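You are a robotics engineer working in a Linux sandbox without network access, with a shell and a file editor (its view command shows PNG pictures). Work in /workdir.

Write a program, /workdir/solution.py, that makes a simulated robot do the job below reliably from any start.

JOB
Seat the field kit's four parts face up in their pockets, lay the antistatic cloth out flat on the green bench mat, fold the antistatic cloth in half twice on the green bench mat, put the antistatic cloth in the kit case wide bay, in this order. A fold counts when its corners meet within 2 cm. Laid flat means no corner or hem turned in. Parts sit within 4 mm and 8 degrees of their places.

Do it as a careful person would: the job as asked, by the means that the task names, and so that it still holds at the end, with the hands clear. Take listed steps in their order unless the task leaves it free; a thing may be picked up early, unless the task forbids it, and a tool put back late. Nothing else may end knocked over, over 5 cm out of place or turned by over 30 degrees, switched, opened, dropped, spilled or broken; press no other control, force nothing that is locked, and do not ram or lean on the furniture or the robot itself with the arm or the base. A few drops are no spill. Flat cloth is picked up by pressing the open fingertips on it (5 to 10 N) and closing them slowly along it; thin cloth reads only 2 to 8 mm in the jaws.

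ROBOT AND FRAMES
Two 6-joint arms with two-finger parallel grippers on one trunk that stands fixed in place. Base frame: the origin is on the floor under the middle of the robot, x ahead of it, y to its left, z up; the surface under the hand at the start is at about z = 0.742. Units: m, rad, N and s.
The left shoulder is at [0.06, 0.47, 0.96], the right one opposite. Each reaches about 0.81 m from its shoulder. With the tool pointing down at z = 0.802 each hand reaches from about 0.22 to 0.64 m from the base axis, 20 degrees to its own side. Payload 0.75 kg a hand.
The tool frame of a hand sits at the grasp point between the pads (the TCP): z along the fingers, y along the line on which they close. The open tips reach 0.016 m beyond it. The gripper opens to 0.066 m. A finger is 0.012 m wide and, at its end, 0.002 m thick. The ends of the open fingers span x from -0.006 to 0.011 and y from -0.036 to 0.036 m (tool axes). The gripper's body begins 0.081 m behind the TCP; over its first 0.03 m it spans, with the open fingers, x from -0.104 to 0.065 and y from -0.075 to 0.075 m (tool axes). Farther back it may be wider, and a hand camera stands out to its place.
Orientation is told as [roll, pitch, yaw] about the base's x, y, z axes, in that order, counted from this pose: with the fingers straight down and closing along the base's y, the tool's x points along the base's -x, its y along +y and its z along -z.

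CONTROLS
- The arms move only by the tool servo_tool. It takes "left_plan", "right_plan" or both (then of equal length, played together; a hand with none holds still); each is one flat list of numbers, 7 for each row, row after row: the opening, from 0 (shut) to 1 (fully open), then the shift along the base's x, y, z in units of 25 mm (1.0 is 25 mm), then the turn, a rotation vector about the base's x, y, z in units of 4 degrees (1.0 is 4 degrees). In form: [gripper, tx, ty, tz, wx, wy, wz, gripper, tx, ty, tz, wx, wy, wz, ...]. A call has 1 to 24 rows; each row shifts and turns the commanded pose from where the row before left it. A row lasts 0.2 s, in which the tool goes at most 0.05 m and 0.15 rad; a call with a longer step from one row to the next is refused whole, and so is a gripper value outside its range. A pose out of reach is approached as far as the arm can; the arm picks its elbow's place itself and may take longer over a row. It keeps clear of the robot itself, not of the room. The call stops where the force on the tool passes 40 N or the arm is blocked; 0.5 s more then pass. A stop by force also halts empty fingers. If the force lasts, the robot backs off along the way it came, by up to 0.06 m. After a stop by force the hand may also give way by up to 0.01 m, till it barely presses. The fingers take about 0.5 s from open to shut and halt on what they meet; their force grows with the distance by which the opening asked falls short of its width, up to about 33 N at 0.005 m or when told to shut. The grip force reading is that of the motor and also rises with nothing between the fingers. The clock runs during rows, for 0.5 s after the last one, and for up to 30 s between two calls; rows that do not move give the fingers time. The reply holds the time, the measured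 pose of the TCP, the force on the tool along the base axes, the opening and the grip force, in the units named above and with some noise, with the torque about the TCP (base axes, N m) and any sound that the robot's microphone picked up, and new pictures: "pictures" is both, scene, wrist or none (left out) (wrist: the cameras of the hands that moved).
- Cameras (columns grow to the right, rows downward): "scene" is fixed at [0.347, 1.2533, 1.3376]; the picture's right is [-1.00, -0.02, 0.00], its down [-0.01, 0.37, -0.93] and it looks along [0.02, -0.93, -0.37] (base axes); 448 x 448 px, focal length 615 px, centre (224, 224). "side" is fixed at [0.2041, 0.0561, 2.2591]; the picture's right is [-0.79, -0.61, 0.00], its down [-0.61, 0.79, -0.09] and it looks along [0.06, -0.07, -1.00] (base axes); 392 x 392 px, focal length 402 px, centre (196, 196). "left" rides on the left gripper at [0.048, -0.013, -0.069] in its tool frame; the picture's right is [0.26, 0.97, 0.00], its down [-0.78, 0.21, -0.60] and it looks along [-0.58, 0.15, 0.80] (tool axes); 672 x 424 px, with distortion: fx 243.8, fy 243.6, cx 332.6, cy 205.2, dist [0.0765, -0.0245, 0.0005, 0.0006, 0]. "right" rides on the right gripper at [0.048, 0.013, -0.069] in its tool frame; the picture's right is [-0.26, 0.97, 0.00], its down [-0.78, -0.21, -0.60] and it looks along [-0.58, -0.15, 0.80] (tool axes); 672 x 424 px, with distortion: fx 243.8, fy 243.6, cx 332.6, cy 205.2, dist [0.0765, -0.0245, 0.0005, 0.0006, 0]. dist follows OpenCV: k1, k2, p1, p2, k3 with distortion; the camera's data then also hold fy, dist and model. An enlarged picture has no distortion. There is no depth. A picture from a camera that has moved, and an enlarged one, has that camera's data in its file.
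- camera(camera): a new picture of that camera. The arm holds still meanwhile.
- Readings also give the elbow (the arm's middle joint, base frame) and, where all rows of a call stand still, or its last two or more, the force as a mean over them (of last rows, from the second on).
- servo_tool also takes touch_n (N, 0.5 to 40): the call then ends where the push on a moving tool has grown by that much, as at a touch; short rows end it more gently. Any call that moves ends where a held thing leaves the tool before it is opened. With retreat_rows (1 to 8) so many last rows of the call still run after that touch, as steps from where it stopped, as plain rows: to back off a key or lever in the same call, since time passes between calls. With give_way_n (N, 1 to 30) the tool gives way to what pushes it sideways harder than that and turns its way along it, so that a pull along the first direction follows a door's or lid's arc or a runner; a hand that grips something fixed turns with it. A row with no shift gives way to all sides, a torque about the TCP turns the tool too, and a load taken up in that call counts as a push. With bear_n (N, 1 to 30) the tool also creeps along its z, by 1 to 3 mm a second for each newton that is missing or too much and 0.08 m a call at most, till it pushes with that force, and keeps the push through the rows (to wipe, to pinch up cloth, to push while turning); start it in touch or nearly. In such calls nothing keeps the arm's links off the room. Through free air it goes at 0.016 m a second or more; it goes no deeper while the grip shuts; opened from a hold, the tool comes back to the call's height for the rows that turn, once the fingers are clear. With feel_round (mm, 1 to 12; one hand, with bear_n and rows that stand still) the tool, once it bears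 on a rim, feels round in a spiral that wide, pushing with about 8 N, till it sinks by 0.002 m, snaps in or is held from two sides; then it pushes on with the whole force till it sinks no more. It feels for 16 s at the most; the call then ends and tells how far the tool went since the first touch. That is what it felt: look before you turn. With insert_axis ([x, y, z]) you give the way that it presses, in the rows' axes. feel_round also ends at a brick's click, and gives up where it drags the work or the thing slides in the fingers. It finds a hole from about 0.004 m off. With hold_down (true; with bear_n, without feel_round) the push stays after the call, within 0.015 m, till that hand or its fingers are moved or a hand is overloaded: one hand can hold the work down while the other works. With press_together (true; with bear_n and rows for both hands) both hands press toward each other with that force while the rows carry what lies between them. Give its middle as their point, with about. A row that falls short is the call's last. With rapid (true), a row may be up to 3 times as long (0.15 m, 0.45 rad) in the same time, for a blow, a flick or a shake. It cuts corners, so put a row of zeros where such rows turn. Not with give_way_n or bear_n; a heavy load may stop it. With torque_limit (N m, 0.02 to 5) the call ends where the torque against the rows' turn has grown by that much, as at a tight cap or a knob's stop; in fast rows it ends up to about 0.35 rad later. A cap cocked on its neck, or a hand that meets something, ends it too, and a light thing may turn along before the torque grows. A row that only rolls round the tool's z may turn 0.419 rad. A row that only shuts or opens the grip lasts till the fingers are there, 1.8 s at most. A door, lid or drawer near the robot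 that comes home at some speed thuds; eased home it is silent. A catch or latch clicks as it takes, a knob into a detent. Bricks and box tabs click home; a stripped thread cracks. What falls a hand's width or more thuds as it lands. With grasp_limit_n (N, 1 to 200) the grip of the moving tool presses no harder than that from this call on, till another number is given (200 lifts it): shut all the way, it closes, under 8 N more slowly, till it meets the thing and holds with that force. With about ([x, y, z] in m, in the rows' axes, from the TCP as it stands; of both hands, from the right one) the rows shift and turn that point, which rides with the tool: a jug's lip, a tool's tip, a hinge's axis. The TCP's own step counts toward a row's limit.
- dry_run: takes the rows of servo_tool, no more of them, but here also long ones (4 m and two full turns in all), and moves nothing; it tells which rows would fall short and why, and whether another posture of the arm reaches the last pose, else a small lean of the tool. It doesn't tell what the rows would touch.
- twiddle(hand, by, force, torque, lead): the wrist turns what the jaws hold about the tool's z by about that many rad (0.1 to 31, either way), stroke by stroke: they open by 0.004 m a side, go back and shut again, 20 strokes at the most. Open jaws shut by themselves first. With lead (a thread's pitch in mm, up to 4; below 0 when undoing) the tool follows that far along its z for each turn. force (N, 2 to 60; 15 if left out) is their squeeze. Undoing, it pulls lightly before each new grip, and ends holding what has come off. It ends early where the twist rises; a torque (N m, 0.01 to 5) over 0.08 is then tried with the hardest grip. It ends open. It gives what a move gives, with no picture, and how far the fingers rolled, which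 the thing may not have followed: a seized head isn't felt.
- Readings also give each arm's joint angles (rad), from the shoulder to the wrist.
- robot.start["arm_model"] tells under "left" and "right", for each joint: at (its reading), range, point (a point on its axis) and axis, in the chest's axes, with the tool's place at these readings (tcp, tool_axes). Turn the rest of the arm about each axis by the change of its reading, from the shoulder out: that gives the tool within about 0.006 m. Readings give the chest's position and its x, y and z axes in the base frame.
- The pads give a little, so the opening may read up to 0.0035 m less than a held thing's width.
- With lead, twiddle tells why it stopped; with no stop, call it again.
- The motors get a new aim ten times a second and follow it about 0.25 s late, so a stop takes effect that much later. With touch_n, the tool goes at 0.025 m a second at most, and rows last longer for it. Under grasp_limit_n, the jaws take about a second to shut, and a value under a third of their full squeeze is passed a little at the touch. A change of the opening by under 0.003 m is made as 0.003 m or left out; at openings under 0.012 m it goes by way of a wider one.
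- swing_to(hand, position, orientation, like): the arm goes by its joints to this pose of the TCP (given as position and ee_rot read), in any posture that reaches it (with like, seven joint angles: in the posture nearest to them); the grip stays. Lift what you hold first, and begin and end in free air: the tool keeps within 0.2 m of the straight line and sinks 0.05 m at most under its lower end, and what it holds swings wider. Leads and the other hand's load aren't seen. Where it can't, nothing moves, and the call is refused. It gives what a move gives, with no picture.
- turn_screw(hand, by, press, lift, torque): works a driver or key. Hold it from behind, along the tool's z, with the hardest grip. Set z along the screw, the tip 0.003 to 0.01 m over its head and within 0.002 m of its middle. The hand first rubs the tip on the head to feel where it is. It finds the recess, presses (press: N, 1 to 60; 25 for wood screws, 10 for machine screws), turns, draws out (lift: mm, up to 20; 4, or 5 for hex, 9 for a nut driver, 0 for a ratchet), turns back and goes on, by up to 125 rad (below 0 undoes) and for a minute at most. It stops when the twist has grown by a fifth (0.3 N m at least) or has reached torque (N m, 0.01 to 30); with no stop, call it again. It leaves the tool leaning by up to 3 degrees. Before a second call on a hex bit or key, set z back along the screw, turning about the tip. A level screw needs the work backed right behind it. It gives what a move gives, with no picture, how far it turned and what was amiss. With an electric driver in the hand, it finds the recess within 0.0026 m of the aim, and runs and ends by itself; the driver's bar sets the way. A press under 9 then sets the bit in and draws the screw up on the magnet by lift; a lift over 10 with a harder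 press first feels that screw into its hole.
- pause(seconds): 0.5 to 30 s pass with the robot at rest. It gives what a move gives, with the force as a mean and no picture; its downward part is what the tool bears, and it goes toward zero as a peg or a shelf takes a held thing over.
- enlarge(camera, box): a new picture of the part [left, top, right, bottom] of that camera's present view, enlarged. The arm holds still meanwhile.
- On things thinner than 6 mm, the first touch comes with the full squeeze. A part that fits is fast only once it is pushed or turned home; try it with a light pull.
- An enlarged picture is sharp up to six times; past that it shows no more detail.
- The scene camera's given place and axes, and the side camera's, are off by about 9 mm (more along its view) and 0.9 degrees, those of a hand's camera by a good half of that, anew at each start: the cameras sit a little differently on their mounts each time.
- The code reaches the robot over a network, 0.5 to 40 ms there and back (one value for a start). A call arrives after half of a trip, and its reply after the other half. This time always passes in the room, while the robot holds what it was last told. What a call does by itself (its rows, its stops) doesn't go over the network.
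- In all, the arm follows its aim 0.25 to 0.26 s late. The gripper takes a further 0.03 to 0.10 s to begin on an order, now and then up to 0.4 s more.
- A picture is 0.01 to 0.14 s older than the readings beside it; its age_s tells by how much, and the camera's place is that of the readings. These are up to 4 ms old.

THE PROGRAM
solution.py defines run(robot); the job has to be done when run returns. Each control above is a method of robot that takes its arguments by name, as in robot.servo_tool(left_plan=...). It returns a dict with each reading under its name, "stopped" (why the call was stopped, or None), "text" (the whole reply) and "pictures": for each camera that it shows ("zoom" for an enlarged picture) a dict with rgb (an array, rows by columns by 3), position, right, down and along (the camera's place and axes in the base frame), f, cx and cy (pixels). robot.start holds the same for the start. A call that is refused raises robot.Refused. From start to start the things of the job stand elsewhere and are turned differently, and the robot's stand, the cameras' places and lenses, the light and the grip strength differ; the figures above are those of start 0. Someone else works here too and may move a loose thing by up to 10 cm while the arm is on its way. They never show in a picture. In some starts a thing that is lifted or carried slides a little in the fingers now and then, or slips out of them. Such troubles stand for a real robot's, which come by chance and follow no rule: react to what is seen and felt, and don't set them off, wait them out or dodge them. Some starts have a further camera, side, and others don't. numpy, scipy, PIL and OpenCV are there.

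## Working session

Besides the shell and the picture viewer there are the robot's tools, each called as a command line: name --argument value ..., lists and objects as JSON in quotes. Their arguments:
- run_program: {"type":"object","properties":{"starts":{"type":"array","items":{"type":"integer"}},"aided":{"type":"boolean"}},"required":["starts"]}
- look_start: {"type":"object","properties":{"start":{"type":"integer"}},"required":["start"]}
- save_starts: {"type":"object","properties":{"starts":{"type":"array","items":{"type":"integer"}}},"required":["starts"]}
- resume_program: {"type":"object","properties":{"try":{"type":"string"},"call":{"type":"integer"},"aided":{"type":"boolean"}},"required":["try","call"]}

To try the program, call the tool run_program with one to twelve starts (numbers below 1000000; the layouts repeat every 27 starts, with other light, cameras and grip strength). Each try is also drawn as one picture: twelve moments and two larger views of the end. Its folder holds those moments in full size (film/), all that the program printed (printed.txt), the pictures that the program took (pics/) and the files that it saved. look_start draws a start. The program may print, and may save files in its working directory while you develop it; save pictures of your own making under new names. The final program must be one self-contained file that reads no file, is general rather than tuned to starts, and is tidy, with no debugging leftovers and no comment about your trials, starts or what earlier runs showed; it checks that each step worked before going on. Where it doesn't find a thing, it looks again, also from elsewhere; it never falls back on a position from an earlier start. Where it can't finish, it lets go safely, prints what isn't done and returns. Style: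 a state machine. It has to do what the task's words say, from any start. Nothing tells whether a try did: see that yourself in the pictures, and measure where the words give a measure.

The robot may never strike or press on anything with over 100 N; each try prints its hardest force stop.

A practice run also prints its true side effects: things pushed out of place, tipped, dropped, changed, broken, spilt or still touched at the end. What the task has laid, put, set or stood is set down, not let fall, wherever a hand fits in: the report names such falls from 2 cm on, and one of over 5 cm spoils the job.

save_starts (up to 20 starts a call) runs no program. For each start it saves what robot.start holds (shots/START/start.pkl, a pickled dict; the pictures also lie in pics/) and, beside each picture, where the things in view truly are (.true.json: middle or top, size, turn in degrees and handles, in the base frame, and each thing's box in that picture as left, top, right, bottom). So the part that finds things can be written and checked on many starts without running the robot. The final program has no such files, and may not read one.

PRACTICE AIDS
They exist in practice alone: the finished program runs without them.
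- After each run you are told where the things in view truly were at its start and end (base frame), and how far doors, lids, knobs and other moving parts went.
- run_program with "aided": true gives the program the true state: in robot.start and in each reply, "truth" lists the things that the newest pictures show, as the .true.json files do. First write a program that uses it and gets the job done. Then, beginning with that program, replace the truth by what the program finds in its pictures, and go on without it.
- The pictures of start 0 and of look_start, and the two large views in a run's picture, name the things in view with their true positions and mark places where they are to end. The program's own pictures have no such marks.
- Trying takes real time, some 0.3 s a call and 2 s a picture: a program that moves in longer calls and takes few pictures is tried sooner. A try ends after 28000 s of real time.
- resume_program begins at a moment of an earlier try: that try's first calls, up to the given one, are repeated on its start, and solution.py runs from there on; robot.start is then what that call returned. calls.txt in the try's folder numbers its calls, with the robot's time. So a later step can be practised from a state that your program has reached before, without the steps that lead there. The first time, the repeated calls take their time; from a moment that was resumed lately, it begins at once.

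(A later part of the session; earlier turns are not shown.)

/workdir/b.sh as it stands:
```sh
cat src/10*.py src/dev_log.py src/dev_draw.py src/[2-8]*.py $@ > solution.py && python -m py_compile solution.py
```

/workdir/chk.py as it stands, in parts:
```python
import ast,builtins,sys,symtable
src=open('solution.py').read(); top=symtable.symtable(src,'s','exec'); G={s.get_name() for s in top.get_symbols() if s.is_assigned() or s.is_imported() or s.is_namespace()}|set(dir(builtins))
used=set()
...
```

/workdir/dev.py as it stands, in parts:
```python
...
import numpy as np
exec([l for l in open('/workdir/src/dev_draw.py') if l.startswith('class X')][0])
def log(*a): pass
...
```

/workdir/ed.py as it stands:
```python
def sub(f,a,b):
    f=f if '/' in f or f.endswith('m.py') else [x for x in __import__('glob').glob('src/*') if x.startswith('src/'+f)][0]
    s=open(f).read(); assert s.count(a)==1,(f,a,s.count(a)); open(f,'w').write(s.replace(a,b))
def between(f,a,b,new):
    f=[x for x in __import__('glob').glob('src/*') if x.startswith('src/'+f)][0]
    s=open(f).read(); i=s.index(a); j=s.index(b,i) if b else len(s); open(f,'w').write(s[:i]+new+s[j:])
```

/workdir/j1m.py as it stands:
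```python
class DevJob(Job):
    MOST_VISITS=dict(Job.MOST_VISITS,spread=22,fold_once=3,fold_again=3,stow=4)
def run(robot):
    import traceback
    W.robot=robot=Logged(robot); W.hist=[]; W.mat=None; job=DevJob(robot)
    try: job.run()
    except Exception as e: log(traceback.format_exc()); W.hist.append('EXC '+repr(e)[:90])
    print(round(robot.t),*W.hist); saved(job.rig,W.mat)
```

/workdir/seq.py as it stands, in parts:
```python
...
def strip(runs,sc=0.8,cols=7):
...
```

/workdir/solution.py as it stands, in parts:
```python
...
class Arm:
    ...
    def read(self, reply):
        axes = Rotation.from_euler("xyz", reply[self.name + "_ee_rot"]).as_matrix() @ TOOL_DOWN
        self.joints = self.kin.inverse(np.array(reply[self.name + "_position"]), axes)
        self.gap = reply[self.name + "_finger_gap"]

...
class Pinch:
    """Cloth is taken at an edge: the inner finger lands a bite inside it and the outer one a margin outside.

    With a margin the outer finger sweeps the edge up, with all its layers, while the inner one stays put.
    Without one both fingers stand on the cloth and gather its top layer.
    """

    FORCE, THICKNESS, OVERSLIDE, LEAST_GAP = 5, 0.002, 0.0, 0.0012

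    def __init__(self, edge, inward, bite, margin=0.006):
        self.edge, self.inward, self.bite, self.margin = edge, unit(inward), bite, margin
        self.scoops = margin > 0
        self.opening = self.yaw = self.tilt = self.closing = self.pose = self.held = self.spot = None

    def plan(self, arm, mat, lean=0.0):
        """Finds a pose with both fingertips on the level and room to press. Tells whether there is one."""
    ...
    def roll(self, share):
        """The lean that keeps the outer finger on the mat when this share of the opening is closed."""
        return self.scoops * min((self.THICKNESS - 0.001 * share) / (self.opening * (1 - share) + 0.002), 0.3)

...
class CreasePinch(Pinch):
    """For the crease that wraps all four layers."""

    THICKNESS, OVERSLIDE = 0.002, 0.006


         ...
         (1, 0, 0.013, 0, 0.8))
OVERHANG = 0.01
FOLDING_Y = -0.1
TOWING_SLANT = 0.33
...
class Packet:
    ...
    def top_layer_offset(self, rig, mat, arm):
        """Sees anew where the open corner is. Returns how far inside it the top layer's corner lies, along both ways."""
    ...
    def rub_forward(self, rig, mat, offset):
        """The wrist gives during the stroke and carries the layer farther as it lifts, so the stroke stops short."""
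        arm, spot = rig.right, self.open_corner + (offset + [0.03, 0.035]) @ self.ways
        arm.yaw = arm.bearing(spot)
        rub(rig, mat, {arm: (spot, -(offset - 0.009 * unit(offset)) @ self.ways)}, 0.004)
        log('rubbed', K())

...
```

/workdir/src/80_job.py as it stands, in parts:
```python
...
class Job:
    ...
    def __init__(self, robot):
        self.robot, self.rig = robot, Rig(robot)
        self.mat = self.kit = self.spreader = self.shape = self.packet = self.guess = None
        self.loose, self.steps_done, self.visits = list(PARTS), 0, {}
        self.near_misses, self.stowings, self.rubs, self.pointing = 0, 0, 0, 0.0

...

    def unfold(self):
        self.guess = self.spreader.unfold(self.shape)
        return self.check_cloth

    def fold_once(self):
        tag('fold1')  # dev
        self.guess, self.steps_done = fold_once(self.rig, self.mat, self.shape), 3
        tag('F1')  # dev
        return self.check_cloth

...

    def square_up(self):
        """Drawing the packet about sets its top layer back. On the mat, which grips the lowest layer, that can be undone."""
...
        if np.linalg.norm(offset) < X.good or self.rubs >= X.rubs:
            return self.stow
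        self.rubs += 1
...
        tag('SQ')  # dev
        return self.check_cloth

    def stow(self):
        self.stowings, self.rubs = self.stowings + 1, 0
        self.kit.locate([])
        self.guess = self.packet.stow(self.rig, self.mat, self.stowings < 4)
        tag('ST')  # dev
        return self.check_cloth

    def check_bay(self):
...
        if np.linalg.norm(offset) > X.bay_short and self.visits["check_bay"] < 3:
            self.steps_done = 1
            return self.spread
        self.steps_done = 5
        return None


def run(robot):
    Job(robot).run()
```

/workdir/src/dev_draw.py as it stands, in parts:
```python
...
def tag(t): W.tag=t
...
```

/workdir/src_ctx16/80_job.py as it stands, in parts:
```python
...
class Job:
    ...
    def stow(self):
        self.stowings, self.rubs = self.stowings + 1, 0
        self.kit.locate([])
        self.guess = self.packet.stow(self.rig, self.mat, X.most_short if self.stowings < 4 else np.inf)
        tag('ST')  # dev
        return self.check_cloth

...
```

View /workdir/v/a.png

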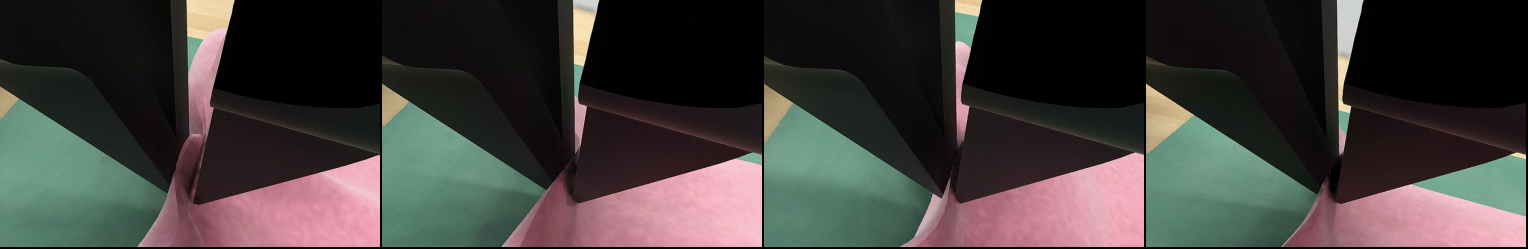

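```bash
cd /workdir; cat > t.py <<'E'
from ed import *
import re
sub('50','''    """For the crease that wraps all four layers."""

    THICKNESS, OVERSLIDE = 0.002, 0.006
''','''    """For the crease that wraps all four layers: the tool slides a little farther, so as not to draw the top one back."""

    OVERSLIDE = 0.007
''')
sub('50','FORCE, THICKNESS, OVERSLIDE, LEAST_GAP = 5, 0.002, 0.0, 0.0012','FORCE, OVERSLIDE, LEAST_GAP = 5, 0.0, 0.0012')
sub('50','self.THICKNESS','0.002')
sub('70','X.bites','(0.032, 0.04)'); sub('70','X.most_short','0.016')
between('80','    def unfold(self)','    def fold_once','''    def unfold(self):
        self.steps_done = 1
        self.guess = self.spreader.unfold(self.shape)
        return self.check_cloth

''')
between('80','    def square_up','    def stow','''    def square_up(self):
        """Drawing the packet about sets its top layer back. On the mat, which grips the lowest layer, that can be undone."""
        self.squarings += 1
        if self.squarings > 4:
            return self.stow
        offset = self.packet.top_layer_offset(self.rig, self.mat, self.rig.right)
        if np.linalg.norm(offset) < 0.0125:
            return self.stow
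        if self.squarings > 2:
            return self.unfold if np.linalg.norm(offset) > CORNERS_MEET and self.visits["fold_again"] < 4 else self.stow
        self.packet.rub_forward(self.rig, self.mat, offset)
        tag('SQ')  # dev
        return self.check_cloth

''')
between('80','    def check_bay','\n\ndef run','''    def check_bay(self):
        """A packet whose corners have come apart is fetched back and folded anew."""
        if self.visits["check_bay"] < 4:
            offset = self.packet.top_layer_offset(self.rig, self.mat, self.rig.left)
            if np.linalg.norm(offset) > CORNERS_MEET:
                self.steps_done = 1
                return self.spread
        self.steps_done = 5
        return None
''')
s=open('src/80_job.py').read().replace('self.rubs','self.squarings'); open('src/80_job.py','w').write(s)
sub('70','OVERHANG = 0.01\n','CORNERS_MEET = 0.02\nOVERHANG = 0.01\n')
s=open('src/dev_draw.py').read(); s=re.sub(r'class X:.*','class X: pass',s); open('src/dev_draw.py','w').write(s)
E
python t.py; cat > tidy.py <<'E'
import glob,re,ast
out=[]
for f in sorted(glob.glob('src/[1-8]*.py')):
    for l in open(f).read().split('\n'):
        if l.rstrip().endswith('# dev') or re.match(r'\s*(log|draw|tag)\(',l): continue
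        out.append(l.rstrip())
s=re.sub(r'\n{4,}','\n\n\n','\n'.join(out)).strip()+'\n'
ast.parse(s)
for bad in (r'\blog\(',r'\bW\.',r'\bX\.',r'\bK\(',r'truth',r'open\(',r'\bdev\b'):
    for m in re.finditer(r'(?<![\w.])'+bad,s): print('LEFT',bad,s[max(m.start()-40,0):m.end()+40].replace('\n',' '))
open('solution.py','w').write(s); print(len(s.split('\n')),'lines; longest',max(map(len,s.split('\n'))))
E
python tidy.py; cat chk.py; python -m pyflakes solution.py 2>&1 | head; sed -n 1,40p solution.py
```

```text
import ast,builtins,sys,symtable
src=open('solution.py').read(); top=symtable.symtable(src,'s','exec'); G={s.get_name() for s in top.get_symbols() if s.is_assigned() or s.is_imported() or s.is_namespace()}|set(dir(builtins))
used=set()
def walk(t):
    for s in t.get_symbols():
        if s.is_referenced() and (s.is_global() or t is top):
            used.add(s.get_name())
            if s.get_name() not in G: print('undefined',s.get_name(),'in',t.get_name())
    for c in t.get_children(): walk(c)
walk(top); print('unused:',sorted(G-set(dir(builtins))-used))
attrs={n.attr for n in ast.walk(ast.parse(src)) if isinstance(n,ast.Attribute) and isinstance(n.value,ast.Name) and n.value.id=='X'}
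ns={}
for l in src.split('\n'):
    if l.startswith('class X'): exec(l,ns); print('X missing',attrs-set(vars(ns['X'])))
python3.13: No module named pyflakes
import copy
import itertools
import re

import cv2
import numpy as np
from scipy.ndimage import gaussian_filter1d, map_coordinates
from scipy.optimize import least_squares
from scipy.spatial.transform import Rotation

UP = np.array([0.0, 0.0, 1.0])
TOOL_DOWN = np.diag([-1.0, 1.0, -1.0])
TIP_LENGTH = 0.016
FULL_OPENING = 0.066


class Trouble(Exception):
    """A step went wrong; the state machine decides how to go on."""


# ---------------------------------------------------------------- geometry

def unit(v):
    return np.asarray(v, float) / (np.linalg.norm(v) + 1e-12)


def wrap(angle, period=2 * np.pi):
    return (angle + period / 2) % period - period / 2


def heading(v):
    return float(np.arctan2(v[1], v[0]))


def cross(a, b):
    return a[..., 0] * b[..., 1] - a[..., 1] * b[..., 0]


def distance(a, b):
    return float(np.linalg.norm(np.asarray(a)[:2] - np.asarray(b)[:2]))Traceback (most recent call last):
  File "/workdir/tidy.py", line 8, in <module>
    ast.parse(s)
    ~~~~~~~~~^^^
    return compile(source, filename, mode, flags,
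                   _feature_version=feature_version, optimize=optimize)
  File "<unknown>", line 980
    np.degrees(turn_vector(axes.T @ body.axes @ held.axes.T)), body.misfit, body.support)
IndentationError: unexpected indent
```

```bash
cd /workdir; cat src/42_kit.py src/43_seat.py
```

```text
# ---------------------------------------------------------------- seeing the kit

FOAM_HEIGHT = 0.022
POCKET_FLOOR = 0.008
BAY_FLOOR = 0.004
BAY_CENTRE = np.array([0.037, 0.0])
BAY_HALF = 0.108


class Body:
    """Place and axes of a solid thing, and how well its outline fitted."""

    def __init__(self, position, axes):
        self.position, self.axes = position, axes
        self.misfit, self.support = np.inf, 0

    def moved(self, change):
        return Body(self.position + self.axes @ change[:3], self.axes @ turn(change[3:]))

    def local(self, points):
        return (np.asarray(points) - self.position) @ self.axes

    def frame(self):
        return Frame(*self.position[:2], heading(self.axes[:, 0]))

    def tilt(self):
        return float(np.arccos(np.clip(self.axes[2, 2], -1, 1)))


class Solid:
    """A box or a drum with rounded edges, which is found by its outline."""

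    def __init__(self, size, rounding, drum=False):
        self.size, self.drum = np.array(size), drum
        ways = np.array([unit(way) for way in itertools.product((-1, 0, 1), repeat=3) if any(way)])
        core = np.array(list(itertools.product((-1, 1), repeat=3))) * (self.size / 2 - rounding)
        self.points = (core[:, None] + rounding * ways).reshape(-1, 3)
        if drum:
            section = self.points[abs(self.points[:, 1] - core[0, 1]) < 1e-9] * [1, 0, 1]
            self.points = np.vstack([section @ about(2, angle) for angle in np.arange(0, np.pi, np.pi / 24)])

    def clearance(self, body, points):
        """How far the nearest of the points is from the solid."""
        local = abs(body.local(points))
        if self.drum:
            local[:, 0], local[:, 1] = np.hypot(local[:, 0], local[:, 1]), 0
        beyond = local - self.size / 2
        return (np.linalg.norm(np.maximum(beyond, 0), axis=1) + np.minimum(beyond.max(1), 0)).min()

    def beyond(self, view, body, rays):
        """How many pixels the rays pass outside the body's outline."""
        local = (body.position + self.points @ body.axes.T - view.position) @ view.axes
        flat = local[:, :2] / np.maximum(local[:, 2:], 0.005)
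        hull = flat[cv2.convexHull(flat.astype(np.float32), returnPoints=False)[:, 0]]
        steps = np.roll(hull, -1, 0) - hull
        steps /= np.linalg.norm(steps, axis=1, keepdims=True) + 1e-12
        return cross(rays[:, None, :2] - hull, steps).max(1) * view.focal[0]

    def fit(self, view, rays, guess, spread, scales=(8.0, 1.0)):
        """The pose that fits the outline; spread tells how far it may stray along and about its own axes."""
        change = np.zeros(6)
        if len(rays) < 12:
            return guess.moved(change)
        for scale in scales:
            def weighed(x):
                found = self.beyond(view, guess.moved(x * spread), rays)
                return np.r_[np.sign(found) * scale * np.sqrt(np.log1p((found / scale) ** 2)), 2 * x]
            change = least_squares(weighed, change, max_nfev=15).x
        body = guess.moved(change * spread)
        found = abs(self.beyond(view, body, rays))
        body.misfit, body.support = np.minimum(found, 3).mean(), int((found < 1.5).sum())
        return body


class Part(Solid):
    """A part of the kit; period is the turn after which it fits its pocket again."""

    def __init__(self, name, size, tint, pocket, period):
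        super().__init__(size, 0.003, period == 0)
        self.name, self.tint, self.pocket, self.period = name, np.array(tint), np.array(pocket), period
        self.on_side = False

    def laid(self, stance):
        """The part as it lies in one of the STANCES."""
        laid = copy.copy(self)
        laid.points, laid.size, laid.on_side = self.points @ stance.T, abs(stance) @ self.size, stance[2, 2] < 0.5
        laid.drum, laid.period = self.drum and not laid.on_side, np.pi
        return laid

    def patches(self, view):
        """For each patch of the part's colour, the rays along its outline and the one through its middle."""
        red, blue, bright = tints(view.rgb)
        strength = (red * self.tint[0] + blue * self.tint[1]) / (self.tint @ self.tint)
        mask = (strength > 0.5) & (abs(wrap(np.arctan2(blue, red) - heading(self.tint))) < 0.4) & (bright > 30)
        channels = np.array([self.tint[0], 0, self.tint[1]], np.float32)
        signal = smooth(view.rgb @ (channels - channels.mean()), 0.6)
        for group in blobs(grow(mask & ~view.hidden, 4), 150)[:5]:
            patch = view.hull(np.argwhere(mask & group)[:, ::-1])
            points = outline(patch)
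            points = points[::1 + len(points) // 200]
            normals = outward(patch, points)
            clear = view.inside(points, 4) & (sample(view.hidden.astype(float), points + 2 * normals) == 0)
            clear &= sample(mask.astype(float), points - normals) > 0.5
            if clear.sum() > 12:
                yield view.rays(sharpen(signal, points[clear], normals[clear], 3.0)), view.rays(points.mean(0))

    def shows_face(self, view, body):
        """Whether a label or bare metal is seen on what should be the part's face."""
        face = body.position + self.points[self.points[:, 2] > self.size[2] / 2 - 1e-4] @ body.axes.T
        red, blue, bright = tints(view.rgb)
        pale = ((np.hypot(red, blue) < 0.2) & (bright > 65))[view.hull(view.pixels(face)) & ~view.hidden]
        return len(pale) > 150 and pale.mean() > 0.02

    def seat(self, case):
        """The part's pose when it sits in its pocket."""
        frame = case.frame()
        return Body(at(frame.to_base(self.pocket), bench_under(case) + POCKET_FLOOR + self.size[2] / 2), about(2, frame.yaw))

    def refind(self, view, guess, spread, scales=(8.0, 1.0)):
        """The part near where it is expected."""
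        rays = np.vstack([np.zeros((0, 3))] + [rays for rays, _ in self.patches(view)])
        return self.fit(view, rays[abs(self.beyond(view, guess, rays)) < 4 * scales[0]], guess, spread, scales)


CASE = Solid((0.3, 0.228, 0.026), 0.0)
PARTS = [Part("fuse pack", (0.05, 0.022, 0.034), (1.1, -0.2), (-0.1112, -0.024), np.pi),
         Part("cord reel", (0.049, 0.049, 0.032), (-0.97, -0.55), (-0.1112, -0.0752), 0),
         Part("strap tester", (0.036, 0.056, 0.034), (-0.6, 0.52), (-0.1112, 0.0744), np.pi),
         Part("earthing block", (0.04, 0.04, 0.035), (0.19, -1.3), (-0.1112, 0.017), np.pi / 2)]
STANCES = [np.eye(3), about(1, np.pi / 2), about(1, np.pi / 2) @ about(2, np.pi / 2)]


def bench_under(case):
    return case.position[2] - CASE.size[2] / 2


def dark_and_bench(rgb):
    bench, bright = bench_mask(rgb), tints(rgb)[2]
    return ~bench & (bright < 0.7 * np.percentile(bright, 85)), bench


def refind_case(view, guess, slack):
    """The case within some slack of the guess, from the edges where it stands out against the bench."""
    dark, bench = dark_and_bench(view.rgb)
    points = np.vstack([np.zeros((0, 2))] + [outline(patch)[::3] for patch in blobs(dark & ~view.hidden, 400)])
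    normals = outward(dark, points)
    clear = view.inside(points, 6) & (sample(bench.astype(float), points + 4 * normals) > 0.9)
    clear &= sample(grow(view.hidden, 3).astype(float), points) == 0
    rays = view.rays(sharpen(smooth(view.rgb[..., 1], 0.6), points[clear], normals[clear], 3.0))
    guess = Body(guess.position, about(2, guess.frame().yaw))
    pixels = slack * view.focal[0] / (view.position[2] - guess.position[2])
    rays = rays[abs(CASE.beyond(view, guess, rays)) < 2 * pixels + 3]
    return CASE.fit(view, rays, guess, np.array([slack, slack, min(slack / 3, 0.001), 0.003, 0.003, 4 * slack]), (pixels + 1, 1.0))


def find_case(view, level):
    """The dark oblong that has bench all round it, or None."""
    chart = Chart(view.position[:2] - 0.5, view.position[:2] + 0.7, level + CASE.size[2], 0.005)
    rgb, shown = chart.draw(view)
    dark, bench = (cv2.remap(mask.astype(np.float32), view.pixels(chart.points).astype(np.float32), None, cv2.INTER_LINEAR)
                   for mask in dark_and_bench(view.rgb))
    grid = np.stack(np.meshgrid(*[np.arange(-44, 45) * chart.step] * 2, indexing="ij"), -1)
    found = []
    for yaw in np.arange(-0.7, 0.71, 0.07):
        outside = (abs(Frame(0, 0, yaw).to_local(grid)) - CASE.size[:2] / 2).max(-1)
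        score = cv2.filter2D((dark - bench) * shown, -1, np.where(outside < 0, 1.0, -3.0 * (outside < 0.02)))
        found.append((score.max(), yaw, *chart.places(np.unravel_index(score.argmax(), score.shape)[::-1])))
    score, yaw, x, y = max(found)
    case = refind_case(view, Body(np.array([x, y, level + CASE.size[2] / 2]), about(2, yaw)), 0.012)
    log('case', score, case.position, case.frame().yaw, case.misfit, case.support)
    return case if score > 1800 and case.support > 50 else None


def ground_under(point, case):
    """The height of what a part at this point stands on."""
    local = case.frame().to_local(point[:2])
    if np.any(abs(local) > CASE.size[:2] / 2):
        return bench_under(case)
    return bench_under(case) + (BAY_FLOOR if local[0] > BAY_CENTRE[0] - BAY_HALF else (POCKET_FLOOR + FOAM_HEIGHT) / 2)


def sightings(view, part, case, lean=0.01):
    """The poses in which the part would fill the patches of its colour near the case."""
    for rays, middle in part.patches(view):
        point = case.position
        for _ in range(2):
            point = meet_level(view.position, view.axes @ middle, ground_under(point, case) + part.size[2] / 2)
        if distance(point, case.position) > 0.45:
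            continue
        spread = np.array([0.02, 0.02, 0.002 + 0.1 * lean, lean, lean, 1.0])
        bodies = [part.fit(view, rays, Body(point, about(2, yaw)), spread, (2.0,)) for yaw in np.arange(0, part.period + 0.01, 0.8)]
        body = min(bodies, key=lambda body: body.misfit)
        if body.misfit < 1.3 and body.support > 25 and part.beyond(view, body, rays).max() < 8:
            yield body


def find_part(view, part, case, may_have_fallen):
    """The likeliest sighting of the part standing face up, or None."""
    body = max((body for body in sightings(view, part, case) if part.shows_face(view, body)), key=lambda body: body.support, default=None)
    if body and may_have_fallen and any(
            distance(other.position, body.position) < 0.03 and other.misfit < 0.6 * body.misfit - 0.1
            for stance in STANCES[1:] for other in sightings(view, part.laid(stance), case)):
        return None
    return body


# ---------------------------------------------------------------- seating the parts

GRIP_DEPTH = 0.013
FINGER_SKIN = np.array([[x, y * (0.002 + 0.55 * z), -z] for x in (-0.009, 0, 0.009) for y in (0, 1) for z in (0, 0.008, 0.016)])
RUN_UP = np.array([0.005, 0.004, 0.009])
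SEARCH = 0.0007 * np.array([[0, 0], [0, 0], [0, 0], [1, 0], [0, 1], [-1, 0], [0, -1], [1, 1], [-1, -1], [1, -1], [-1, 1], [2, 0]])
DRIFT = np.array([-0.0008, -0.0002])
VIEWPOINTS = [((0, 0), -0.17), ((0, 0), -0.17), ((-0.09, -0.1), -0.1), ((-0.09, 0.1), -0.1), ((-0.13, 0), 0.0),
              ((-0.12, -0.2), 0.0), ((0, 0), 0.25), ((-0.08, 0.2), 0.0)]
ROLL_TILTS = np.linspace(-0.5, 0.95, 5)


def eye_over(rig, mat, arm, point, yaw, tilt, highest):
    """Brings a hand's camera over a point, or as near as it gets, and as high as it gets up to the given height."""
    arm.opening, axes = FULL_OPENING, tool_axes(yaw, tilt)
    tips = (at(point - shortfall * direction(arm.bearing(point)), mat.level + height) + axes @ (arm.TIP - arm.mount[0])
            for shortfall in np.arange(0, 0.3, 0.02) for height in np.arange(highest, 0.19, -0.02))
    pose = next(((tip, axes) for tip in tips if arm.reaches(tip, axes)), None)
    rig.travel({arm: pose or overhead(arm, point, tilt), **{other: parked(other) for other in rig.arms if other is not arm and other.opening > 0}})


class Kit:
    """The case and its parts, as last seen, and the left hand's work on them."""

    def __init__(self, rig, mat):
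        self.rig, self.mat, self.arm = rig, mat, rig.left
        self.case, self.places, self.drifts = None, {}, []
        self.taken, self.taken_from = None, {}

    def front_edge(self):
        return self.case.frame().to_base([-CASE.size[0] / 2, 0]) if self.case else np.array([self.mat.near + 0.1, self.mat.left + 0.14])

    def view_from(self, point, tilt, highest=0.44):
        eye_over(self.rig, self.mat, self.arm, point, 0.0, tilt, highest)
        return self.rig.look(self.arm)

    def locate(self, wanted):
        """Looks for the case and the wanted parts, from further places while something is missing."""
        self.places, settled = {}, False
        for offset, tilt in VIEWPOINTS:
            view = self.view_from(self.front_edge() + offset, tilt)
            case = None if settled else find_case(view, self.mat.level - MAT_THICKNESS)
            self.case = case or self.case
            settled = settled or (case is not None and abs(view.position[0] - self.front_edge()[0]) < 0.03)
            for part in PARTS if settled else ():
                place = self.places.get(part) or find_part(view, part, self.case, part.name in self.taken_from)
                self.places.update({part: place} if place else {})
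            if settled and all(part in self.places for part in wanted):
                break
        if not settled:
            raise Trouble("the case isn't to be seen")
        self.mat.case = self.case.frame()

    def in_pocket(self, part, view):
        place = part.refind(view, part.seat(self.case), np.array([0.003, 0.003, 0.005, 0.05, 0.05, 0.05 * (not part.drum)]), (2.0, 1.0))
        seat = part.seat(self.case)
        twist = wrap(place.frame().yaw - seat.frame().yaw, part.period) if part.period else 0.0
        off = abs(seat.local(place.position))
        log('seat?', part.name, seat.local(place.position) * 1e3, np.degrees(twist), np.degrees(place.tilt()), place.misfit, place.support)
        return place.support > 25 and max(off.max() / 0.009, abs(twist) / 0.14, place.tilt() / 0.19) < 1

    def unseated(self):
        """The parts that aren't seen in their pockets, from either of two places."""
        parts = PARTS
        for offset in ((0.0, -0.05), (0.0, 0.06)):
            if parts:
                view = self.view_from(self.front_edge() + offset, -0.1, 0.3)
                case = refind_case(view, self.case, 0.01)
                self.case = case if case.support > 40 else self.case
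                parts = [part for part in parts if not self.in_pocket(part, view)]
        return parts

    def grasps(self, part, place):
        """Ways to take the part from above: the room left round the fingers, the width held and the tool's pose."""
        bearing = self.arm.bearing(place.position)
        others = [(CASE, self.case)] if ground_under(place.position, self.case) == bench_under(self.case) else []
        others += [(other, body) for other, body in self.places.items() if other is not part]
        for quarters in np.arange(0, 4, 0.25 if part.drum else 1):
            axes = tool_axes(place.frame().yaw + quarters * np.pi / 2)
            twist = wrap(heading(-axes[:, 0]) - bearing)
            width = part.size[1 - int(quarters) % 2]
            tip = place.position + UP * (part.size[2] / 2 - GRIP_DEPTH)
            skin = FINGER_SKIN + [0, min(width + 0.012, FULL_OPENING) / 2, 0]
            skin = tip + np.vstack([skin, skin * [1, -1, 1]]) @ axes.T
            room = min(solid.clearance(body, skin) for solid, body in others) if others else 1.0
            crosswise = part.period == np.pi and quarters % 2 == 1
            if abs(twist) < 1.9 and self.arm.reaches(tip, axes):
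                yield min(room, 0.004) - 0.003 * crosswise - 0.0005 * abs(twist), width, (tip, axes)

    def pick(self, part, place, grasps):
        """Takes the part by the best of the grasps, looking at it twice more on the way down. Returns where it stood."""
        rig, arm = self.rig, self.arm
        for height in (0.075, 0.035, None):
            best = max(grasps(part, place), key=lambda grasp: grasp[0], default=None)
            if best is None or best[0] < -0.006:
                raise Trouble("there is no room to take the " + part.name)
            _, width, (tip, axes) = best
            if height:
                rig.travel({arm: (tip + height * UP, axes)})
                view = rig.look(arm)
                lean = 0.01 + place.tilt() / 4
                seen = part.refind(view, place, np.array([0.01, 0.01, 0.001, lean, lean, 0.2 * (not part.drum)]))
                log('close', part.name, (seen.position - place.position) * 1e3, seen.misfit, seen.support, best[0], width)
                if seen.support < 40 or seen.misfit > 1.6:
                    raise Trouble("the %s isn't where it was" % part.name)
                place = Body(at(seen.position, place.position[2]), about(2, seen.frame().yaw - place.frame().yaw) @ place.axes)
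        arm.opening = min(width + 0.012, FULL_OPENING)
        rig.move({arm: [(tip + 0.022 * UP, axes)]}, 0.06)
        rig.settle({arm: (tip + 0.02 * UP, axes)}, 0.0015, 3)
        self.taken, self.taken_from[part.name] = (tip, axes), tip[:2]
        if rig.move({arm: [(tip, axes)]}, 0.05):
            raise Trouble("the fingers met something beside the " + part.name)
        rig.settle({arm: (tip, axes)}, 0.0015, 2)
        rig.grip({arm: 0}, 2)
        log('gripped', (arm.pose()[0] - tip) * 1e3, arm.gap, width)
        if not width - 0.008 < arm.gap < width + 0.006:
            raise Trouble("the fingers missed the " + part.name)
        return place

    def pose_in_hand(self, part, place):
        """How a part that was just taken from above sits in the hand."""
        quarters = 0 if part.period < np.pi else round(heading(place.axes[:, 0] @ self.taken[1] @ TOOL_DOWN) / (np.pi / 2))
        return Body(np.array([0, 0, part.size[2] / 2 - GRIP_DEPTH]), tool_axes(0.0).T @ about(2, wrap(quarters * np.pi / 2, np.pi)))

    def still_holds(self, part):
        if self.arm.gap < min(part.size) - 0.008:
            raise Trouble("the %s slipped out of the fingers" % part.name)

    def sight(self, part, held, slack):
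        """Sees anew where the case is and how the part sits in the hand."""
        self.still_holds(part)
        view, (tip, axes) = self.rig.look(self.arm), self.arm.pose()
        case = refind_case(view, self.case, slack)
        spread = abs(held.axes.T) @ [0.006, 0.0005, 0.004], abs(held.axes.T) @ [0.004, 0.15, 0.004]
        body = part.refind(view, Body(tip + axes @ held.position, axes @ held.axes), np.concatenate(spread), (12.0, 4.0, 1.0))
        log('sight', (case.position - self.case.position) * 1e3, case.misfit, case.support, (body.position - tip) @ axes * 1e3,
            np.degrees(turn_vector(axes.T @ body.axes @ held.axes.T)), body.misfit, body.support)
        if case.support < 40:
            raise Trouble("the case isn't where it was")
        if body.support < 30 or body.tilt() > 0.35:
            raise Trouble("the %s has turned in the fingers" % part.name)
        self.case = case
        return Body((body.position - tip) @ axes, axes.T @ body.axes)

    def over_pocket(self, part, held, height):
        """The tool's pose that holds the part this high above its pocket's mouth."""
        seat = part.seat(self.case)
        axes = seat.axes @ held.axes.T
        return seat.position + (FOAM_HEIGHT - POCKET_FLOOR + height) * UP - axes @ held.position, axes

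    def carry_over(self, part, held):
        """Carries the part low, yet clear of the others, to above its pocket."""
        tip, axes = self.arm.pose()
        goal, _ = self.over_pocket(part, held, 0.028)
        front = at(0.008 * self.case.axes[:, 0], 0)
        if self.rig.move({self.arm: [(at(tip, goal[2]), axes)]}, 0.08) is None:
            self.still_holds(part)
            self.rig.travel({self.arm: (goal + front, tool_axes(self.case.frame().yaw))}, 0.12)
        held = self.sight(part, held, 0.012)
        self.rig.travel({self.arm: self.over_pocket(part, held, 0.028)}, 0.1)
        return held

    def insert(self, part, held, nudge):
        """One try to lower the part into its pocket. Returns whether it went in, and its pose in the hand."""
        rig, arm = self.rig, self.arm
        tip, axes = self.over_pocket(part, held, 0.002)
        outwards = direction(arm.bearing(tip))
        ways = -np.array([at(outwards, 0), at(left_of(outwards), 0), UP])
        rig.move({arm: [(tip - 2 * RUN_UP @ ways, axes)]}, 0.06)
        rig.settle({arm: (tip - 2 * RUN_UP @ ways, axes)}, 0.001, 3)
        rig.shift({arm: [(0, RUN_UP @ ways / 2)] * 2})
        held = self.sight(part, held, 0.002)
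        tip, axes = self.over_pocket(part, held, 0.002)
        lean = arm.pose()[1] @ (held.position + held.axes[:, 2] * -part.size[2] / 2) - axes @ (held.position + held.axes[:, 2] * -part.size[2] / 2)
        miss = rig.creep(arm, tip - lean + (nudge - np.median(self.drifts, 0)) @ ways[:2], ways)
        log('crept', miss * 1e3, np.degrees(turn_vector(arm.pose()[1] @ axes.T)), rel(part))
        if np.linalg.norm(miss[:2]) > 0.001:
            return False, held
        start, floor = arm.pose()[0], self.over_pocket(part, held, POCKET_FLOOR - FOAM_HEIGHT)[0][2]
        sent = self.press_down(start[2], floor)
        drift = ways[:2] @ (arm.pose()[0] - start)
        for radius in (0.003, 0.0045):
            if sent and arm.pose()[0][2] > floor + 0.007:
                circle = [np.zeros(3), *(at(radius * direction(angle), 0) for angle in np.linspace(0, 2 * np.pi, 9)), np.zeros(3)]
                sent = not rig.shift({arm: [(0, step) for step in np.diff(circle, axis=0)]}) and self.press_down(sent, floor)
                log('circled', radius, (arm.pose()[0] - start) * 1e3, (arm.pose()[0][2] - floor) * 1e3)
        self.still_holds(part)
        if arm.pose()[0][2] <= floor + 0.007:
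            return True, held
        self.drifts.append(np.clip(0.8 * drift, -0.0015, 0.0015))
        rig.move({arm: [(at(arm.pose()[0], start[2] + 0.008), axes)]}, 0.06)
        return False, held

    def press_down(self, sent, floor):
        """Lowers the hand while it follows. Returns the height it was last sent to, or None after a stop."""
        while floor + 0.002 < self.arm.pose()[0][2] < sent + 0.006:
            sent -= 0.004
            if self.rig.shift({self.arm: [(0, -0.002 * UP)] * 2}):
                return None
            log('down', (self.arm.pose()[0][2] - floor) * 1e3, (self.arm.pose()[0][2] - sent) * 1e3)
        return sent

    def let_go(self):
        arm = self.arm
        self.rig.grip({arm: arm.gap + 0.006}, 2)
        self.rig.move({arm: [shifted(arm, 0.045 * UP)]}, 0.06)

    def seat(self, part):
        """Takes the part to its pocket. Tells whether it is then seen to sit there."""
        held = self.carry_over(part, self.pose_in_hand(part, self.pick(part, self.places[part], self.grasps)))
        self.drifts = [DRIFT]
        for nudge in SEARCH:
            entered, held = self.insert(part, held, nudge)
            if entered:
                self.let_go()
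                self.arm.opening = FULL_OPENING
                view = self.rig.look(self.arm)
                self.case = refind_case(view, self.case, 0.006)
                log('TRUE', rel(part))
                return self.in_pocket(part, view)
        raise Trouble("the %s won't go into its pocket" % part.name)

    def put_back(self):
        """Stands a part that is still held where it was taken from, and lifts the hand."""
        arm = self.arm
        if arm.opening == 0 and arm.gap > 0.01 and self.taken:
            (tip, axes), (goal, goal_axes) = arm.pose(), self.taken
            high = max(tip[2], goal[2] + 0.05 * (self.rig.miss(arm, self.taken) > 0.02))
            self.rig.move({arm: [(at(tip, high), axes), (at(goal, high), goal_axes)]}, 0.1)
            self.rig.move({arm: [(goal + 0.001 * UP, goal_axes)]}, touch_n=12)
        self.let_go()

    def find_fallen(self, part):
        """The part in the stance that fits it best, near the way that it was carried, and its place."""
        way = np.array([self.taken_from[part.name], part.seat(self.case).position[:2]])
        point, found = way.mean(0), None
        for height in (0.4, 0.3, 0.2):
            view = self.view_from(point - [0.2 * height, 0], -0.15, height)
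            seen = [(laid, body) for laid in map(part.laid, STANCES) for lean in (0.01, 0.15) for body in sightings(view, laid, self.case, lean)
                    if distance_to_path(body.position[None, :2], way)[0] < 0.2]
            found = min(seen, key=lambda sighting: sighting[1].misfit + 0.1 * (sighting[1].tilt() > 0.03) + 40 / sighting[1].support,
                        default=found)
            point = found[1].position[:2] if found else way[int(height > 0.35)]
            log('fallen', part.name, [((laid.size * 1e3).astype(int).tolist(), round(body.misfit, 2), round(body.tilt(), 2)) for laid, body in seen], rel(part))
        if not found:
            raise Trouble("the %s isn't to be seen" % part.name)
        return found

    def rolling_place(self):
        """A clear spot, and the way to face there, where the hand can tilt through a quarter turn."""
        def room(spot, yaw):
            poses = [(at(spot, self.mat.level + height), tool_axes(yaw, tilt)) for height in (0.015, 0.07) for tilt in ROLL_TILTS]
            if not all(self.arm.reaches(tip + at(stray, 0), axes) and headroom(self.mat, tip, axes) > 0.004
                       for tip, axes in poses for stray in 0.012 * SIDES):
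                return -1.0
            swept = spot + np.outer([-0.15, 0.1], direction(yaw))
            gaps = [distance_to_path(body.position[None, :2], swept)[0] - 0.11 for body in self.places.values()]
            return min(outside(self.mat.case, spot, CASE.size[:2] / 2) - 0.06, *gaps, 0.02) - 0.001 * abs(yaw)
        spots = [np.array(spot) for spot in itertools.product((0.3, 0.33), np.arange(-0.06, 0.5, 0.04))]
        return max(itertools.product(spots, np.arange(-0.8, 0.9, 0.4)), key=lambda choice: room(*choice))

    def turn_over(self, part):
        """One step towards standing a fallen part face up: it is brought to a clear spot, or there rolled onto its next side."""
        rig, arm = self.rig, self.arm
        laid, place = self.find_fallen(part)
        spot, yaw = self.rolling_place()
        period = np.pi if laid.on_side else 1e-6 if laid.drum else np.pi / 2
        log('roll at', spot, yaw, place.position, place.frame().yaw)

        def askew(place):
            return wrap(place.frame().yaw - yaw, period)

        def extent(place, way):
            return laid.size[0] if laid.drum else laid.size @ abs(way @ place.axes).round()

        def tilted_grasp(_, place):
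            axes = tool_axes(yaw + askew(place), ROLL_TILTS[0])
            yield 0.0, extent(place, axes[:, 1]), (place.position + 0.003 * axes[:, 2], axes)
        if distance(place.position, spot) < 0.03 and abs(askew(place)) < 0.25:
            length = extent(self.pick(laid, place, tilted_grasp), at(direction(yaw), 0))
            poses = [(at(spot, self.mat.level + 0.05), tool_axes(yaw, tilt)) for tilt in ROLL_TILTS]
            goal = at(spot, self.mat.level + length / 2 + 0.002) + 0.003 * poses[-1][1][:, 2], poses[-1][1]
        else:
            held = self.pose_in_hand(laid, self.pick(laid, place, self.grasps))
            goal = at(spot, self.mat.level + laid.size[2] - GRIP_DEPTH + 0.001), about(2, yaw) @ held.axes.T
            poses = [(at(pose[0], goal[0][2] + 0.047), pose[1]) for pose in (self.taken, goal)]
        if rig.move({arm: poses}, 0.1):
            raise Trouble("the %s can't be turned over" % part.name)
        self.still_holds(part)
        rig.settle({arm: (goal[0] + 0.012 * UP, goal[1])}, 0.002, 3)
        rig.move({arm: [goal]}, touch_n=12)
        self.taken_from[part.name] = spot
        self.let_go()
        rig.travel({arm: (at(spot, self.mat.level + 0.12), tool_axes(yaw))})
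```

```bash
cd /workdir; cat > t.py <<'E'
from ed import *
sub('43','''@ axes * 1e3,
            np.degrees''','@ axes * 1e3, np.degrees')
E
python t.py; python tidy.py; python chk.py; cp solution.py tidy_ctx16.py; sh b.sh j1m.py; python chk.py
```

```text
2199 lines; longest 147
unused: ['run']
undefined resumed in run
unused: ['X', 'guarded', 'peek', 'run', 'scene_zoom']
X missing set()
```

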